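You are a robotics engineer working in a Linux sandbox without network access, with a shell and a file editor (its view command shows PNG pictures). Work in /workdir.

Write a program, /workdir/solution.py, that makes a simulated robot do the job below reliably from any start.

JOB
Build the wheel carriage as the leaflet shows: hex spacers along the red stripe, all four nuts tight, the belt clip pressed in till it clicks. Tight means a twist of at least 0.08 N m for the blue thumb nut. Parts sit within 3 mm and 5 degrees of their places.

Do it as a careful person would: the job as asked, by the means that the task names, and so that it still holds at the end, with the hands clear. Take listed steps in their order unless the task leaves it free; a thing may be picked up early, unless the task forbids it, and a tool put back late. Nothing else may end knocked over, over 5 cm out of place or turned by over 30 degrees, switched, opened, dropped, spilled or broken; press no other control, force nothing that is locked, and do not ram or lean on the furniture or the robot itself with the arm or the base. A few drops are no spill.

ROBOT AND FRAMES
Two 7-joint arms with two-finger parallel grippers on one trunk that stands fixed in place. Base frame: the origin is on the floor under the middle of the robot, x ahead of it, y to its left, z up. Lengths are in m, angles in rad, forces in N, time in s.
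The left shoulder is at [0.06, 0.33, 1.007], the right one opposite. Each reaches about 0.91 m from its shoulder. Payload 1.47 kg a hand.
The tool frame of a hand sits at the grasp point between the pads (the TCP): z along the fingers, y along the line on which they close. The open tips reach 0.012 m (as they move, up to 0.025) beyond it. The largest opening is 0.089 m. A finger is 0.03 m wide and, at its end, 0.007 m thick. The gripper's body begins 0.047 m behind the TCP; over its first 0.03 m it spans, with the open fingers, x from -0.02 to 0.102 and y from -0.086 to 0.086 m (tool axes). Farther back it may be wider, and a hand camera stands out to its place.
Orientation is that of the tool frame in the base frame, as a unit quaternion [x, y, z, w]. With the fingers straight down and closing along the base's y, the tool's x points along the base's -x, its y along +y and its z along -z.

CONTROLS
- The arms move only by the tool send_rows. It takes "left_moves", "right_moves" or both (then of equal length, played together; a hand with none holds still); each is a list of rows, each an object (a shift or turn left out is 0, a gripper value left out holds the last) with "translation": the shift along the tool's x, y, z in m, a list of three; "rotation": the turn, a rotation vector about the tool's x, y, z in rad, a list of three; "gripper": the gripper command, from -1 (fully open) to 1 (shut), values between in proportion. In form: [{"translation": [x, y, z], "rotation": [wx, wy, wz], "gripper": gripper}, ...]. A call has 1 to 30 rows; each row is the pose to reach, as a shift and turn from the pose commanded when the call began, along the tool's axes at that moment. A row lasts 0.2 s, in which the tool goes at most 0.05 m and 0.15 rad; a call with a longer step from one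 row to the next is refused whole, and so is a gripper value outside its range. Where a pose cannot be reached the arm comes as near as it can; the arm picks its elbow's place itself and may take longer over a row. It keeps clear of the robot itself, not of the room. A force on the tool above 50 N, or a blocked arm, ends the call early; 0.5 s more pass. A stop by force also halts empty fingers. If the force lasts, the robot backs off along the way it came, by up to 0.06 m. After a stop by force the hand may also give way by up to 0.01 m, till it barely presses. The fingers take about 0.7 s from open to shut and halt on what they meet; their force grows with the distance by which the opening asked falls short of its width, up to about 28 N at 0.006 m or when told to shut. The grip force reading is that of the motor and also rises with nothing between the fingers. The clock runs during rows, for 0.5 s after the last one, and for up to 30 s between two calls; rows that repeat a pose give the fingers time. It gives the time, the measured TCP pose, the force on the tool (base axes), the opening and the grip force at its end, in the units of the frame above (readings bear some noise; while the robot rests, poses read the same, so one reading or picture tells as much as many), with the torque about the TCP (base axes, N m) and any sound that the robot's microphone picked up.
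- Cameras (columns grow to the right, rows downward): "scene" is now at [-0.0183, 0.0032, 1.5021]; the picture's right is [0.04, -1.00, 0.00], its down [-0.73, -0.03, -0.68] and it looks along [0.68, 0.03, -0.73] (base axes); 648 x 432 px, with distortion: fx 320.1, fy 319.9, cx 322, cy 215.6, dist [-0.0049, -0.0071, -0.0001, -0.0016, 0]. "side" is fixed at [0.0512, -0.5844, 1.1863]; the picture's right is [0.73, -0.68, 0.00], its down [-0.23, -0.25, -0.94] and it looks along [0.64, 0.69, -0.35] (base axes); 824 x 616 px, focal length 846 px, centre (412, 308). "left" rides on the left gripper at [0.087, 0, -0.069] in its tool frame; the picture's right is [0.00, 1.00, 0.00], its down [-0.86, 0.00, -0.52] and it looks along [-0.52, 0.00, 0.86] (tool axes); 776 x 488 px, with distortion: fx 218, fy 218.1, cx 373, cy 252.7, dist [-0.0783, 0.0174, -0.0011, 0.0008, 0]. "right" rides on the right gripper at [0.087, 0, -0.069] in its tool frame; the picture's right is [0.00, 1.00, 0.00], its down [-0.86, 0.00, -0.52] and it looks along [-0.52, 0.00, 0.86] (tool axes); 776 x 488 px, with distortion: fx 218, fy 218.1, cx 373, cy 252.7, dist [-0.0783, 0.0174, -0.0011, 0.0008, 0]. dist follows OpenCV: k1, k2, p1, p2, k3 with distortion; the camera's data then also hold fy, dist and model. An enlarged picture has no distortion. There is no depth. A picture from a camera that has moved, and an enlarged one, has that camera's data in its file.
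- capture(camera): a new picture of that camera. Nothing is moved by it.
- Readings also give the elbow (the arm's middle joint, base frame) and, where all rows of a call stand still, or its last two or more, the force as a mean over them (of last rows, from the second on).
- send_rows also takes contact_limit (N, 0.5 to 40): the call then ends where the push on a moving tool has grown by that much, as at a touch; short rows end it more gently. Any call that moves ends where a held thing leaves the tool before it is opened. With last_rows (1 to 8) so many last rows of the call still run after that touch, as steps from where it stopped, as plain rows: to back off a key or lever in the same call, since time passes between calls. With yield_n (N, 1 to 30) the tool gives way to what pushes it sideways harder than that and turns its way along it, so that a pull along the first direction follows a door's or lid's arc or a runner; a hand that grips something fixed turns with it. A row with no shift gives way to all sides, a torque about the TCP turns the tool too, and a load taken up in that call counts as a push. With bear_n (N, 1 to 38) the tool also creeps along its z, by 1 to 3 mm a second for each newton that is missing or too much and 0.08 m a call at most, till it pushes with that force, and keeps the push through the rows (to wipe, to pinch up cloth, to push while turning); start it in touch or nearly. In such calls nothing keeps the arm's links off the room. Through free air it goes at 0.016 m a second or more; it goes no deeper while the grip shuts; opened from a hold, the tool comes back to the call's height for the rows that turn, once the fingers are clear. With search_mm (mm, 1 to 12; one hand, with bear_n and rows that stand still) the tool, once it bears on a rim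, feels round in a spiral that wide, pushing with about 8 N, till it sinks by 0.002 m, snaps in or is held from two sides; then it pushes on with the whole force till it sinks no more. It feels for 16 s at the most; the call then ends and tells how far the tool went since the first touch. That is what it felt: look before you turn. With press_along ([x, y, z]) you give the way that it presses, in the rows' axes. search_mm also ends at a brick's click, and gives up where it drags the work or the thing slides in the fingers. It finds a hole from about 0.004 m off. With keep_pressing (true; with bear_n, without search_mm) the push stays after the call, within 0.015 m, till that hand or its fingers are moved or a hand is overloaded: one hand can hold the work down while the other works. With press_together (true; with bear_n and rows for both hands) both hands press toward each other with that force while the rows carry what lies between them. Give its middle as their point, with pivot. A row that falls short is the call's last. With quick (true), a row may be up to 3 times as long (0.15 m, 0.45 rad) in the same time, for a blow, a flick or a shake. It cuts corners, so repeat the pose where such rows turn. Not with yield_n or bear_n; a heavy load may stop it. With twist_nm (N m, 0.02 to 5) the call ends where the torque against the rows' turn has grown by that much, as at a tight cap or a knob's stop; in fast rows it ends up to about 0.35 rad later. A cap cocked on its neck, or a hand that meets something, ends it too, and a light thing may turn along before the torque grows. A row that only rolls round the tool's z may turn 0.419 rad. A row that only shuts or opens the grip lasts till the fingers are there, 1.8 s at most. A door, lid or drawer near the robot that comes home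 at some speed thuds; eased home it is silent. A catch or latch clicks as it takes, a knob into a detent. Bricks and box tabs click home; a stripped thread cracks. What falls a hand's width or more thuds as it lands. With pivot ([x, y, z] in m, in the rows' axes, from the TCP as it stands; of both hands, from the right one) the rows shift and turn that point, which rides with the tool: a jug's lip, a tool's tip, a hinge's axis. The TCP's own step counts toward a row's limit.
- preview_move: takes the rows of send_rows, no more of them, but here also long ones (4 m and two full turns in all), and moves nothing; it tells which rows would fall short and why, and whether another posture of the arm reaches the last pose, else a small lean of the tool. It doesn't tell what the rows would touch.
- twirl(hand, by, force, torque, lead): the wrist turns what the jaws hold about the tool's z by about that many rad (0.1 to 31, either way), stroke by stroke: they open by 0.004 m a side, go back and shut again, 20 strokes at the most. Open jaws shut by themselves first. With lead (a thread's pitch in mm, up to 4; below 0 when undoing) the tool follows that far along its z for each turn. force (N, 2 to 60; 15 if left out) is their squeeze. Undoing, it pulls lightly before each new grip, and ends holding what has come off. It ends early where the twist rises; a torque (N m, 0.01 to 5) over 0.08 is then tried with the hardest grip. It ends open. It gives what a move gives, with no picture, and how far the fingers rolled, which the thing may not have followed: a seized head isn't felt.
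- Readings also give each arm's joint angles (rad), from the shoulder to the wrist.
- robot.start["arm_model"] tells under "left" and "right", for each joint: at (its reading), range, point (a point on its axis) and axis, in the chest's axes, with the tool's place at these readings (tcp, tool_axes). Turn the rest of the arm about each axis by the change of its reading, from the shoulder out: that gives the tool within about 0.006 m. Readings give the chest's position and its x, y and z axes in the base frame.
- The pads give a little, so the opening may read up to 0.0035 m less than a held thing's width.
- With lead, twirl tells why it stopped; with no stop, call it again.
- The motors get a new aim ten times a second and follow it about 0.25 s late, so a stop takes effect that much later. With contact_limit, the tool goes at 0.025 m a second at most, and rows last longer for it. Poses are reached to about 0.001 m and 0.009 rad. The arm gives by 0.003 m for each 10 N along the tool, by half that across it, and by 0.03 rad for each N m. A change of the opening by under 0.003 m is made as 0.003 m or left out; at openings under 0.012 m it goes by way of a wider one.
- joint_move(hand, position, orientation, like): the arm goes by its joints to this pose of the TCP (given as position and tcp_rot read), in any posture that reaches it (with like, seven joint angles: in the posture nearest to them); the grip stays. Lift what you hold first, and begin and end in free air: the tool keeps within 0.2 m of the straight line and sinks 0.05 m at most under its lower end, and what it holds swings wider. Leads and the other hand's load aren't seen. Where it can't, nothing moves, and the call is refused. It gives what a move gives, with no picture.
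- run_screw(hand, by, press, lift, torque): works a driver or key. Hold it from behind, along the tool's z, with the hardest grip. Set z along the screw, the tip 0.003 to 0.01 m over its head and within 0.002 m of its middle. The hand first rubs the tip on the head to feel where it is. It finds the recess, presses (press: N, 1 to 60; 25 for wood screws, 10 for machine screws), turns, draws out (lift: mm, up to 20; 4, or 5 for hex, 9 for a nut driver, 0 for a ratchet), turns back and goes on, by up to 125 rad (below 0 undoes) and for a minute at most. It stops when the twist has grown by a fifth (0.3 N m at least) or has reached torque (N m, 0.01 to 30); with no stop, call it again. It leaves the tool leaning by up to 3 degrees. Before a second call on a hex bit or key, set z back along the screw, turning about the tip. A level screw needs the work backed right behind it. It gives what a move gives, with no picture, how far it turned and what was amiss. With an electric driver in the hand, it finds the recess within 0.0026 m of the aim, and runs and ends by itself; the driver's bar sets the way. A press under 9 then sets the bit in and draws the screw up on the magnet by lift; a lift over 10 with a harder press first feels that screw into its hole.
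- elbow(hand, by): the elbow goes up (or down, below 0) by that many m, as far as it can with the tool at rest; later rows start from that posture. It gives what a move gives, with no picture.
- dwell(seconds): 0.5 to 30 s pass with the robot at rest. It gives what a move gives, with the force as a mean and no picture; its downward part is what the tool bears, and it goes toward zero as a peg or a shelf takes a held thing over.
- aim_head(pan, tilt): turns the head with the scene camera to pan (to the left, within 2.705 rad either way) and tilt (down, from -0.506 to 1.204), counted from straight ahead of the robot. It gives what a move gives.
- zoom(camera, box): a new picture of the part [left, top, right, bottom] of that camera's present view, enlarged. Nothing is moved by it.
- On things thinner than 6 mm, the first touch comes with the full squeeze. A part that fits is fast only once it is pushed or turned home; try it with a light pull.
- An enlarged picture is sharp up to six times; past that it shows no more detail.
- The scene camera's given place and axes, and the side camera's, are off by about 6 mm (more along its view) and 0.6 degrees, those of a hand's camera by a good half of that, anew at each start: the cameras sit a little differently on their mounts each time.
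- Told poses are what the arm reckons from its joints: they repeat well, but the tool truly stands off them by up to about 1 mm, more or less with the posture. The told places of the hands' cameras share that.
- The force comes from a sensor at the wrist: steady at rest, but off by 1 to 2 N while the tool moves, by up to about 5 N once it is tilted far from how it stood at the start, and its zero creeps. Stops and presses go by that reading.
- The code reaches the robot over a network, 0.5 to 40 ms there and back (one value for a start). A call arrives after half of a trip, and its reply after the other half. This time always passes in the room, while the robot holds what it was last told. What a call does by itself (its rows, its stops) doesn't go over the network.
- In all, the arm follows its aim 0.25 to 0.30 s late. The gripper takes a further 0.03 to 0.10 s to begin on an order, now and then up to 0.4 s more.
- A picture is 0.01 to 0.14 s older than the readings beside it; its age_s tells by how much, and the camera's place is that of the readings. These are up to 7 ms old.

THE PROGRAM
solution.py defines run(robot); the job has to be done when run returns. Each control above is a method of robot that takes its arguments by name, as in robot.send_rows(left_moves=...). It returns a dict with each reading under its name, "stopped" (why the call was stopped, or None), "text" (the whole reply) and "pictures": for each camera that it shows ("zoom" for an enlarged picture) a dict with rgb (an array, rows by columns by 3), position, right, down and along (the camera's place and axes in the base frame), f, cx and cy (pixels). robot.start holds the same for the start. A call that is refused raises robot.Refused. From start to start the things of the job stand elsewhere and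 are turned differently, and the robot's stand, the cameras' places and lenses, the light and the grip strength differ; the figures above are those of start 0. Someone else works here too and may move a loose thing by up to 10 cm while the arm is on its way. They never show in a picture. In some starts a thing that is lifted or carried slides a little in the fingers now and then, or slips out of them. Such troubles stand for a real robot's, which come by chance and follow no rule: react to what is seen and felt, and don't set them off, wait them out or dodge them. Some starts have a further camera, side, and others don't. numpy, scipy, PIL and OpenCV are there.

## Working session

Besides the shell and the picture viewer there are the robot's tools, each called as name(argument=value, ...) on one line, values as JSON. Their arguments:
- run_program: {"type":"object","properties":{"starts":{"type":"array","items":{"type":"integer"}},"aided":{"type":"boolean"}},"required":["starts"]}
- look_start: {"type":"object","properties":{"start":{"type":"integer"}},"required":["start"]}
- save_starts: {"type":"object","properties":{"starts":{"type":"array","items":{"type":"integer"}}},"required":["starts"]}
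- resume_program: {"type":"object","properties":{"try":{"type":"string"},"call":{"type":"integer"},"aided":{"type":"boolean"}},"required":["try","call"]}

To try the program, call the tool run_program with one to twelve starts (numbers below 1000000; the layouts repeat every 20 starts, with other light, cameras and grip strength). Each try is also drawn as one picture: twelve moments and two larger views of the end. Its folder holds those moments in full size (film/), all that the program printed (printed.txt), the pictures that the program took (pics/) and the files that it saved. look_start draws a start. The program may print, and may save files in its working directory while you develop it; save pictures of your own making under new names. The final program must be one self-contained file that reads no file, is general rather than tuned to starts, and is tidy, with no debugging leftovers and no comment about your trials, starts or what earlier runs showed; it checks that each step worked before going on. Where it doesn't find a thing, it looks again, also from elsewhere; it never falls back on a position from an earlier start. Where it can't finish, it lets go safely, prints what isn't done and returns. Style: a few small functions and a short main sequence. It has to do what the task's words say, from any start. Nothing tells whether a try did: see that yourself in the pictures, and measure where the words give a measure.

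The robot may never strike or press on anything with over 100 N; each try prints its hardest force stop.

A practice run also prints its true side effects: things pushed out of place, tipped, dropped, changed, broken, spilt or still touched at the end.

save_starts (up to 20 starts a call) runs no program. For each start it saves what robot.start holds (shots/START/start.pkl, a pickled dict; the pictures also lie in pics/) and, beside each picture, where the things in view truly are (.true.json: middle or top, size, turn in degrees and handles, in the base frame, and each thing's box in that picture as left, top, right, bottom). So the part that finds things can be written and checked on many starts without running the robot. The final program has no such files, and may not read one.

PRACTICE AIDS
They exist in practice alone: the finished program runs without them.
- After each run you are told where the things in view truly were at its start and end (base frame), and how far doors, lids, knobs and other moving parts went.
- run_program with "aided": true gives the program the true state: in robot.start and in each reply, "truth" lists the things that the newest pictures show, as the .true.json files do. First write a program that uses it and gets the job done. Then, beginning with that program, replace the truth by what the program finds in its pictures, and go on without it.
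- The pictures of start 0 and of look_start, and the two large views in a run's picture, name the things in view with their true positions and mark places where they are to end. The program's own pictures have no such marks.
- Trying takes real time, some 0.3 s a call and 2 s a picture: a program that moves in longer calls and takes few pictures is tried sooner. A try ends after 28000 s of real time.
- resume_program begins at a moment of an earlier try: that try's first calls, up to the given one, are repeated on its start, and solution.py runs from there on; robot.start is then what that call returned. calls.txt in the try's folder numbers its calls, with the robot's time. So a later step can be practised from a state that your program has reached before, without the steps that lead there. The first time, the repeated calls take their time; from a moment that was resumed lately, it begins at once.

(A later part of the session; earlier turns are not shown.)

```bash
cd /workdir; sed -n 760,1217p solution.py
```

```text
            if pose is not None:
                yield hand, pose
    if kind == 'plate':
        yield bench.left, bench.on(CENTRE, SEAT['plate'])
    else:
        found = sorted([item for hand in hands[::-1] for item in comb(bench, hand, kind)], key=lambda item: -item[0])
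        yield from [item[1:] for item in found[:6]]


def examine(bench, hand, kind, guess):
    """Goes over a sighting; gives the rest and pose of the part there, or None."""
    axes = hand.approach(guess[:3], guess[3], SYMMETRY[kind]) if kind in SYMMETRY else None
    axes = hand.approach(guess[:3], hand.outward(guess)) if axes is None else axes
    if axes is None:
        return None
    hand.move(hand.over(grip_point(kind, guess, axes, lead(axes))), axes, WIDTH[kind] + 10 * MM)
    if kind == 'plate':
        return examine_plate(bench, close_up(hand, kind, guess), guess)
    views = [bench.bare(close_up(hand, kind, guess), guess[2])]
    if guess[2] < hand.floor + MAT:
        on_mat = colour(views[0], place(ring(WIDTH[kind] / MM / 2 + 8, 0, 24), guess)) == 'green'
        guess = np.r_[guess[:2], hand.floor - MAT * (not on_mat), guess[3]]
    aside = hand.side if abs(guess[1] - bench.mat[1]) < 0.16 else -hand.side
    for shift in (None, [-0.02, 0.1 * aside, 0]):
        if shift:
            hand.move(hand.position + shift)
            views.append(bench.bare(close_up(hand, kind, guess), guess[2]))
        pose = locate(views[-1], kind, guess, 12 * MM, UPRIGHT[kind])
        if pose is not None:
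            return kind, pose
    overlap, rest, pose = match(views, kind, guess, 15 * MM)[0]
    return (rest, pose) if overlap > 0.55 else None


def examine_plate(bench, view, guess):
    """The rest and pose of the top plate near guess, or None."""
    levels = bench.base[2] + np.array([0, PLATE_STAND, SEAT['plate'] + 4 * MM, POST_TOP])
    starts = [search(view, 'plate', np.r_[guess[:2], z, guess[3]], 30 * MM, turns_of('plate'))[0] for z in levels]
    pose, share = best(fit_plate(view, start, [0, 1, 2, 3]) for start in starts)
    if share > 0.85 or (share > 0.36 and face_colour(view, 'plate', pose) == 'grey'):
        return ('plate', pose) if share > UPRIGHT['plate'] else ('plate askew', pose)


# ---------------------------------------------------------------- taking parts

def crowding(bench, view, rest, pose, yaw, ahead):
    """How far the fingers' places beside a part are from being over bare mat and clear of the posts."""
    x, y = np.mgrid[-17:18:2, 0:19:2].reshape(2, -1) * MM
    footprints = np.c_[np.r_[x, x] + ahead, np.r_[y + WIDTH[rest] / 2, -y - WIDTH[rest] / 2]]
    points = place(prism(footprints, 0, 9 * MM), np.r_[pose[:3], yaw])
    pixels = view.project(points)
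    body = place(prism(disc(WIDTH[rest] / 2 + MM), 0, HEIGHT[rest]), pose)
    hull = cv2.convexHull(view.project(body).astype(np.float32))
    beside = [cv2.pointPolygonTest(hull, pixel.tolist(), False) < 0 for pixel in pixels]
    covered = beside & ~is_green(sample(cv2.blur(view.rgb, (5, 5)), pixels[None])[0])
    return 3 * np.mean(covered) + 6 * np.mean(bench.off_posts(points) < 13 * MM)


def roomy_grip(bench, hand, rest, pose):
    """Tool axes for gripping a part, and how far ahead of it the fingers' middle goes, so that they have room."""
    period = SYMMETRY.get(rest, np.pi / 2 if rest in FALLEN else np.pi / 12)
    first = pose[3] if rest in SYMMETRY or rest in FALLEN else hand.outward(pose)
    axes = expect(hand.approach(pose[:3], first, period), 'a part is out of reach')
    if rest == 'plate':
        return axes, lead(axes)
    first, view, options = heading(axes), hand.look(pose[:3], 4), []
    for turn in np.arange(0, np.pi - 0.01, np.pi / 12 if rest in FALLEN else period):
        yaw = first + hand.side * turn
        axes = hand.approach(pose[:3], yaw, 2 * np.pi)
        if axes is None:
            continue
        for ahead, cost in ((lead(axes), 0), (-10.5 * MM, 0.12), (10.5 * MM, 0.12)):
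            balks = sum(abs(wrap(yaw - old, np.pi)) < 0.4 and abs(ahead - was) < 4 * MM for old, was in hand.balked)
            cost += 0.03 * turn + 0.3 * abs(wrap(turn, period)) + 0.4 * balks
            options.append((cost + crowding(bench, view, rest, pose, yaw, ahead), axes, ahead))
    return min(options, key=lambda option: option[0])[1:]


def lead(axes):
    """How far leaning fingers go past a part, so that their lower corner meets it."""
    return np.clip(40 * np.sin(lean(axes)), -8, 8) * MM


def grip_point(rest, pose, axes, ahead):
    """Where the TCP goes so that the pads' lower ends meet the part."""
    low = GRIP_HEIGHT.get(rest, 1.2 * MM) + 13 * MM * abs(np.sin(lean(axes)))
    return pose[:3] + low * UP - ahead * axes[:, 0] * [1, 1, 0] - TIP * axes[:, 2]


def squared(hand, rest, yaw):
    """The yaw of a lying part in the shut fingers: their opening tells whether it lies along or across them."""
    length, breadth = np.ptp(np.vstack(RESTS[rest]), axis=0)[:2]
    across = abs(hand.width - length) < abs(hand.width - breadth)
    return yaw + wrap(heading(hand.axes) + across * np.pi / 2 - yaw, np.pi)


def pinch(hand, rest, pose, axes, point):
    """Lowers the open fingers round a part and shuts them."""
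    hand.move(hand.over(point), axes, WIDTH[rest] + 10 * MM)
    expect(hand.move(point, axes, step=6 * MM, touch=3), f'the fingers met something beside the {rest}')
    hand.grip(0)
    expect(THINNEST < hand.width < WIDTH[rest] + 3 * MM, f'the grip missed the {rest}')
    hand.take_hold(np.r_[pose[:3], squared(hand, rest, pose[3])] if rest in FALLEN else pose)


def grasp(bench, hand, rest, pose):
    """Grips a part, however it lies; gives how far off the fingers' middle it is."""
    axes, ahead = roomy_grip(bench, hand, rest, pose)
    hand.balked.append((heading(axes), ahead))
    pinch(hand, rest, pose, axes, grip_point(rest, pose, axes, ahead))
    hand.balked.clear()
    return abs(ahead)


def lift(hand, kind, pose):
    """Measures how the gripped part sits in the fingers and lifts it."""
    expect(hand.width > WIDTH[kind] - 2.5 * MM, f'the {kind} sits askew in the fingers')
    pose = expect(see_held(hand, kind, pose, 4 * MM), f'the {kind} shifted in the grip')
    hand.take_hold(np.r_[pose[:3], wrap(pose[3], np.pi) if kind in ('clip', 'plate') else heading(hand.axes)])
    hand.rise()


def set_down(bench, hand):
    """Puts the held part on bare mat, its top toward the robot if it lies; gives its pose there."""
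    hand.rise()
    goal = bench.clearing(hand)
    if abs(lean(hand.axes)) > 0.15:
        goal[3] = hand.held_pose()[3]
    hand.carry(goal + [0, 0, CLEAR, 0])
    hand.carry(goal - [0, 0, 3 * MM, 0], 6 * MM, touch=3)
    hand.release()
    return goal


def tip_up(hand, rest, pose):
    """Turns a fallen part by a quarter: gripped leaning one way, it is set down leaning far the other way."""
    tilt, ahead, _ = TIPPING[rest]
    axes, middle = attitude(pose[3], tilt), pose + [0, 0, HEIGHT[rest] / 2, 0]
    tips = place(np.array([-ahead, 0, 0.5 * MM + 13 * MM * np.sin(tilt)]), pose)
    pinch(hand, rest, middle, axes, tips - TIP * axes[:, 2])
    hand.rise()
    axes = attitude(pose[3] + np.pi, -1.05)
    point = np.r_[(pose[:3] - axes @ hand.hold[0])[:2], pose[2] + 8 * MM - TIP * axes[2, 2]]
    hand.move(point + CLEAR * UP, axes)
    hand.move(point, step=6 * MM, touch=3)
    hand.release()


def take(bench, hand, kind, rest, pose):
    """Lifts a part, first standing it on bare mat if it lies or can't be gripped squarely where it is."""
    for _ in range(6):
        centred = grasp(bench, hand, rest, pose) < (MM if kind == 'nut' else 9 * MM)
        if centred and rest == kind and (kind == 'plate' or abs(pose[2] - hand.floor) < MM):
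            return lift(hand, kind, pose)
        before, laid = rest, set_down(bench, hand)
        rest, pose = expect(examine(bench, hand, kind, laid), f'the {kind} has gone')
        if rest == before and rest in TIPPING:
            yaw = pose[3] + wrap(laid[3] - pose[3], np.pi)
            if abs(wrap(yaw - TIPPING_YAW * hand.side, TIPPING[rest][2])) < 0.1:
                tip_up(hand, rest, np.r_[pose[:3], TIPPING_YAW * hand.side])
                rest, pose = expect(examine(bench, hand, kind, pose), f'the {kind} has gone')
    raise Setback(f'the {kind} would not stand')


def fetch(bench, kind):
    """Finds a loose part of that kind and lifts it; gives the hand that holds it."""
    for hand, guess in sightings(bench, kind):
        bench.tried.append(guess)
        hopeless = sum(np.linalg.norm(guess[:3] - other[:3]) < 10 * MM for other in bench.tried) > 4
        found = None if hopeless else examine(bench, bench.use(hand), kind, guess)
        if found:
            take(bench, hand, kind, *found)
            return hand
    raise Setback(f'no {kind} is to be seen')


# ---------------------------------------------------------------- the base

def see_base(bench, hand, guess, span=10 * MM, posts='posts'):
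    """The base's pose by its posts, or by the top plate once that is on; None if it isn't within span of guess."""
    kind = 'plate' if bench.covered else posts
    zoom, turns = (3.3, np.arange(-12, 13)) if span < 0.02 else (2, np.arange(-44, 45, 2))
    guess = np.r_[guess[:2], hand.floor + SEAT['plate'] * bench.covered, guess[3]]
    view = hand.look(np.r_[guess[:2], hand.floor + 45 * MM], zoom)
    pose, share = best(fit_plate(view, start, [0, 1, 3]) if bench.covered else fit(view, kind, start, [0, 1, 2, 3])
                       for start in (guess, *search(view, kind, guess, span, np.radians(turns))))
    if share > BASE_SEEN[kind] and abs(pose[2] - guess[2]) < 3 * MM:
        return np.r_[pose[:2], hand.floor, pose[3]]


def find_base(bench):
    """The base's pose from high over the mat, wherever it now stands."""
    for hand in bench.hands:
        view = bench.overview(hand)
        if bench.base is None:
            pose = find_stripe(view, np.r_[bench.mat[:2], hand.floor], np.array([0.16, 0.3]))
        else:
            pose = see_base(bench, hand, bench.base, 0.11)
        if pose is not None:
            return pose
    raise Setback('the base is not to be seen')


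def is_astray(bench, base, shift, turn):
    return np.linalg.norm(base[:2] - bench.workplace[:2]) > shift or abs(base[3]) > turn


def bring_base(bench):
    """Takes the base by its near posts to the workplace."""
    base = find_base(bench)
    hand, goal, handle = bench.active, bench.workplace, np.array([-20, 0, 30 if bench.base is None else 37]) * MM
    axes = expect(hand.approach(place(handle, base), base[3]), 'the base is out of reach')
    hand.move(hand.over(place(handle, base) - TIP * axes[:, 2]) + 10 * MM * UP, axes)
    base = expect(see_base(bench, hand, base), 'the base has gone')
    if is_astray(bench, base, 15 * MM, 0.15):
        point = place(handle, base) - TIP * axes[:, 2]
        expect(hand.move(point, axes, step=6 * MM, touch=3), 'the fingers met the base')
        hand.grip(0)
        expect(hand.width > WIDTH['base'] - 3 * MM, 'the grip missed the base')
        hand.take_hold(base)
        try:
            hand.carry(base + [0, 0, 4 * MM, 0])
            hand.carry(goal + [0, 0, 4 * MM, 0])
            hand.carry(goal - [0, 0, MM, 0], 2 * MM, touch=3)
        finally:
            hand.hold = None
            hand.grip(FULL_OPENING)
        hand.rise()
        base = expect(see_base(bench, hand, goal, 15 * MM), 'the base did not come along')
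    bench.base = base


def check_base(bench):
    """Measures the base anew from above, and fetches it back if it has been moved."""
    hand = bench.active
    hand.move(hand.over(bench.base), attitude(bench.base[3]), FULL_OPENING)
    base = see_base(bench, hand, bench.base)
    bench.base = bench.base if base is None else base
    if base is None or is_astray(bench, base, 20 * MM, 0.3):
        bring_base(bench)
        hand = bench.active
        hand.move(hand.over(bench.base), attitude(bench.base[3]))
    return hand


# ---------------------------------------------------------------- fitting parts

def line_up(bench, hand, kind, spot):
    """Holds the part over its spot on the base, measuring both afresh."""
    hand.carry(bench.on(spot, CLEAR))
    pose = expect(see_held(hand, kind, hand.held_pose(), 3 * MM), f'the {kind} slid in the fingers')
    held = hand.held_pose()
    expect(np.linalg.norm(pose[:3] - held[:3]) < 1.2 * MM, f'the {kind} slid in the fingers')
    hand.take_hold(pose if kind in ('clip', 'plate') else np.r_[pose[:3], held[3]])
    in_view = 'near posts' if kind == 'plate' else 'posts'
    bench.base = expect(see_base(bench, hand, bench.base, posts=in_view), 'the base has gone')


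def is_seated(bench, hand, kind, spot, seat):
    goal = bench.on(spot, seat)
    pose = locate(close_up(hand, kind, goal), kind, goal, 3 * MM, 0.45)
    return pose is not None and np.linalg.norm((pose - goal)[:3]) < 2.5 * MM


def stroke(hand, angle, **options):
    """Turns a nut down with the fingers shut, or winds back (angle below 0) with them open; gives if it was stopped."""
    return hand.roll(angle, np.sign(angle) * PUSH, 0 if angle > 0 else WIDTH['nut'] + 6 * MM, **options)


def lower(bench, hand, kind, spot, seat):
    """Lowers the held part onto its spot, feeling for the hole where it catches; gives if it may be let go."""
    mouth = SEAT['plate'] + HEIGHT['plate'] + SOCKET if kind == 'clip' else POST_TOP
    line_up(bench, hand, kind, spot)
    hand.carry(bench.on(spot, mouth + 3 * MM))
    limit = hand.floor + seat + SLACK.get(kind, 1.2 * MM)
    for force in (4, 6, 8):
        if hand.held_pose()[2] > limit:
            hand.carry(bench.on(spot, seat - 0.5 * MM), 4 * MM, touch=force)
    if kind in SLIDING:
        limit = hand.floor + POST_TOP - 7 * MM
    for _ in range(3):
        if hand.held_pose()[2] > limit:
            hand.feel_for_hole()
    if hand.held_pose()[2] > limit:
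        hand.rise()
    return hand.held_pose()[2] <= limit


def fetch_and_seat(bench, kind, spot, seat):
    """Fetches a part and sets it on its spot on the base; a nut is given its first turn."""
    hand = fetch(bench, kind)
    expect(any(lower(bench, hand, kind, spot, seat) for _ in range(2)), f'the {kind} would not go on')
    hand.hold = None
    if kind == 'nut':
        stroke(hand, -hand.side * STROKE)
        stroke(hand, hand.side * STROKE)
    hand.release()
    expect(is_seated(bench, hand, kind, spot, seat), f'the {kind} is not in its place')


def is_already_on(bench, kind, spot, seat):
    """Looks the base over after a setback; a plate that has fallen onto the posts may hide it."""
    try:
        return is_seated(bench, check_base(bench), kind, spot, seat)
    except Setback:
        let_go(bench)
        return False


def put_on(bench, kind, spot, seat):
    if not (bench.upset and is_already_on(bench, kind, spot, seat)):
        fetch_and_seat(bench, kind, spot, seat)
    bench.fitted.append((kind, spot, seat))


def steady(bench, hand):
    """Grips the top plate at the hand's end, leaning out of the other hand's way."""
    axes = attitude(bench.base[3] - hand.side * np.pi / 2, 0.65)
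    point = bench.on(np.array([0, 44 * MM * hand.side, 0]), 29 * MM)[:3] - 21 * MM * axes[:, 2]
    hand.move(point - 0.08 * axes[:, 2], axes, 0.08)
    expect(hand.move(point, axes, step=0.01, touch=3), 'the fingers met something beside the top plate')
    hand.grip(0)
    expect(abs(hand.width - 58 * MM) < 3 * MM, 'the grip missed the top plate')


def see_nut(bench, hand, spot):
    """The middle of the top of the nut on that post, and how far it has gone down since it was first seen."""
    guesses = [bench.on(spot, SEAT['nut'] - down * MM) for down in (2, -2, 0, 4)]
    view = close_up(hand, 'nut', guesses[0])
    pose, share = best(fit(view, 'nut', start, [0, 1, 2])
                       for guess in guesses for start in search(view, 'nut', guess, 8 * MM, count=2, apart=2 * MM))
    expect(share > 0.45, 'a nut is not on its post')
    descent = bench.first_heights.setdefault(tuple(spot), pose[2]) - pose[2]
    top = view.on_level(view.project(pose[:3] + HEIGHT['nut'] * UP), hand.floor + SEAT['nut'] + HEIGHT['nut'] - descent)
    return top, descent


def tighten(bench, hand, spot):
    """Runs a nut down stroke by stroke till the twist rises, then proves that twist with a fresh grip."""
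    opening, inward = WIDTH['nut'] + 6 * MM, attitude(bench.base[3] - hand.side * np.pi / 2)
    hand.move(bench.on(spot, CLEAR + TIP)[:3], inward, opening)
    point = np.r_[see_nut(bench, hand, spot)[0][:2], hand.floor + 47.5 * MM + TIP]
    expect(hand.move(point, inward, step=0.01, touch=3), 'the fingers met something beside a nut')
    hand.roll(-STROKE / 2 + 0.6 * hand.side)
    start = heading(hand.axes)
    for _ in range(16):
        stopped = stroke(hand, STROKE, twist_nm=TWIST)
        hand.roll(-(wrap(start - heading(hand.axes) - STROKE / 2) + STROKE / 2), 0 if stopped else -PUSH, opening)
        if stopped:
            break
    proved = hand.roll(0.6, 0, 0, step=0.1, twist_nm=TWIST)
    hand.release()
    hand.roll(-hand.swing(hand.position, inward))
    expect(proved and see_nut(bench, hand, spot)[1] > 2 * MM, 'a nut is not tight')


def tighten_pair(bench, turner, holder):
    """One hand tightens the two nuts at its end while the other holds the carriage."""
    check_base(bench)
    for hand in (bench.active, turner, holder):
        bench.park(hand, -np.pi / 2)
    bench.active = turner
    try:
        steady(bench, holder)
        for spot in POSTS[POSTS[:, 1] * turner.side > 0]:
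            tighten(bench, turner, spot)
    finally:
        turner.release()
        bench.park(turner, -np.pi / 2)
        holder.grip(0.08)
        holder.move(holder.position - 0.06 * holder.axes[:, 2])
        bench.park(holder, -np.pi / 2)


def fit_clip(bench):
    """Sets the clip into its socket and presses it home with the shut fingertips."""
    put_on(bench, 'clip', CENTRE, SEAT['clip'])
    hand = bench.active
    hand.move(bench.on(CENTRE, CLEAR + TIP)[:3], attitude(bench.base[3]), 0)
    for force in (25, 38, 40):
        if not hand.clicked:
            hand.move(bench.on(CENTRE, 25 * MM + TIP)[:3], step=5 * MM, touch=force)
    hand.rise()
    if not hand.clicked:
        grasp(bench, hand, 'clip', bench.on(CENTRE, SEAT['clip']))
        raise Setback('the clip did not click')


# ---------------------------------------------------------------- the job

def get_ready(bench):
    """Brings the hands in front without sweeping the room, finds the mat and calibrates the hand cameras."""
    cameras, robot = ('scene', 'left', 'right'), bench.robot
    for hand in bench.hands:
        for x in (hand.position[0], hand.shoulder[0] + 0.36):
            with suppress(Setback):
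                hand.move(np.array([x, 0.22 * hand.side, hand.shoulder[2] + 0.01]), opening=FULL_OPENING)
    bench.mat = find_mat([View(robot.start['pictures'][name]) for name in cameras])
    if bench.mat is None or bench.upset:
        robot.aim_head(pan=0.0, tilt=0.8)
        views = [View(robot.capture(camera=name)['pictures'][name]) for name in cameras]
        bench.mat = expect(find_mat(views), 'the mat is not to be seen')
    for hand in bench.hands:
        hand.floor = bench.mat[2]
        hand.raise_elbow(bench.mat + [-0.14, 0.25 * hand.side, 0.22], attitude(0.1 * hand.side))
    for hand, kinds in ((bench.right, ('wheel', 'nut')), (bench.left, ('round', 'hex'))):
        marks = [(kind, pose) for kind in kinds for pose in bench.survey(hand, kind)]
        expect(len(marks) > 2 and calibrate(hand, marks), 'a hand camera could not be calibrated')
    views = [View(hand.mat_view.picture, hand.mount) for hand in bench.hands]
    bench.mat = expect(find_mat(views * 2, [bench.left.floor]), 'the mat is not to be seen')


def withdraw(bench):
    bench.park(bench.active)


def let_go(bench):
    """Frees the hands; a part that one still holds is set down on the mat."""
    for hand in bench.hands:
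        with suppress(Setback):
            if hand.hold is not None:
                set_down(bench, hand)
        with suppress(Setback):
            hand.release()


def attempt(bench, name, step, *arguments):
    """Does a step, beginning it anew after a setback; gives if it worked."""
    bench.upset, bench.tried = False, []
    for _ in range(TRIES):
        try:
            step(bench, *arguments)
            return True
        except (Setback, bench.robot.Refused, ValueError, cv2.error) as setback:
            print(f'Setback in {name}: {setback}.')
            bench.upset = True
            let_go(bench)
    return False


def steps(bench):
    """The leaflet's steps: name, function and arguments."""
    return [('getting ready', get_ready), ('placing the base', bring_base),
            *[(f'fitting a {NAMES[kind]}', put_on, kind, post, seat)
              for seat, kinds in STACK for kind, post in zip(kinds, POSTS)],
            ('fitting the top plate', put_on, 'plate', CENTRE, SEAT['plate']),
            *[('starting a nut', put_on, 'nut', post, SEAT['nut']) for post in POSTS],
            ('tightening the left nuts', tighten_pair, bench.left, bench.right),
            ('tightening the right nuts', tighten_pair, bench.right, bench.left),
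            ('pressing the clip in', fit_clip), ('drawing the hands back', withdraw)]


def run(robot):
    bench = Bench(robot)
    to_do = steps(bench)
    while to_do and attempt(bench, *to_do[0]):
        to_do.pop(0)
    print('Not done: ' + ', '.join(name for name, *_ in to_do) + '.' if to_do else 'The wheel carriage is built.')
```

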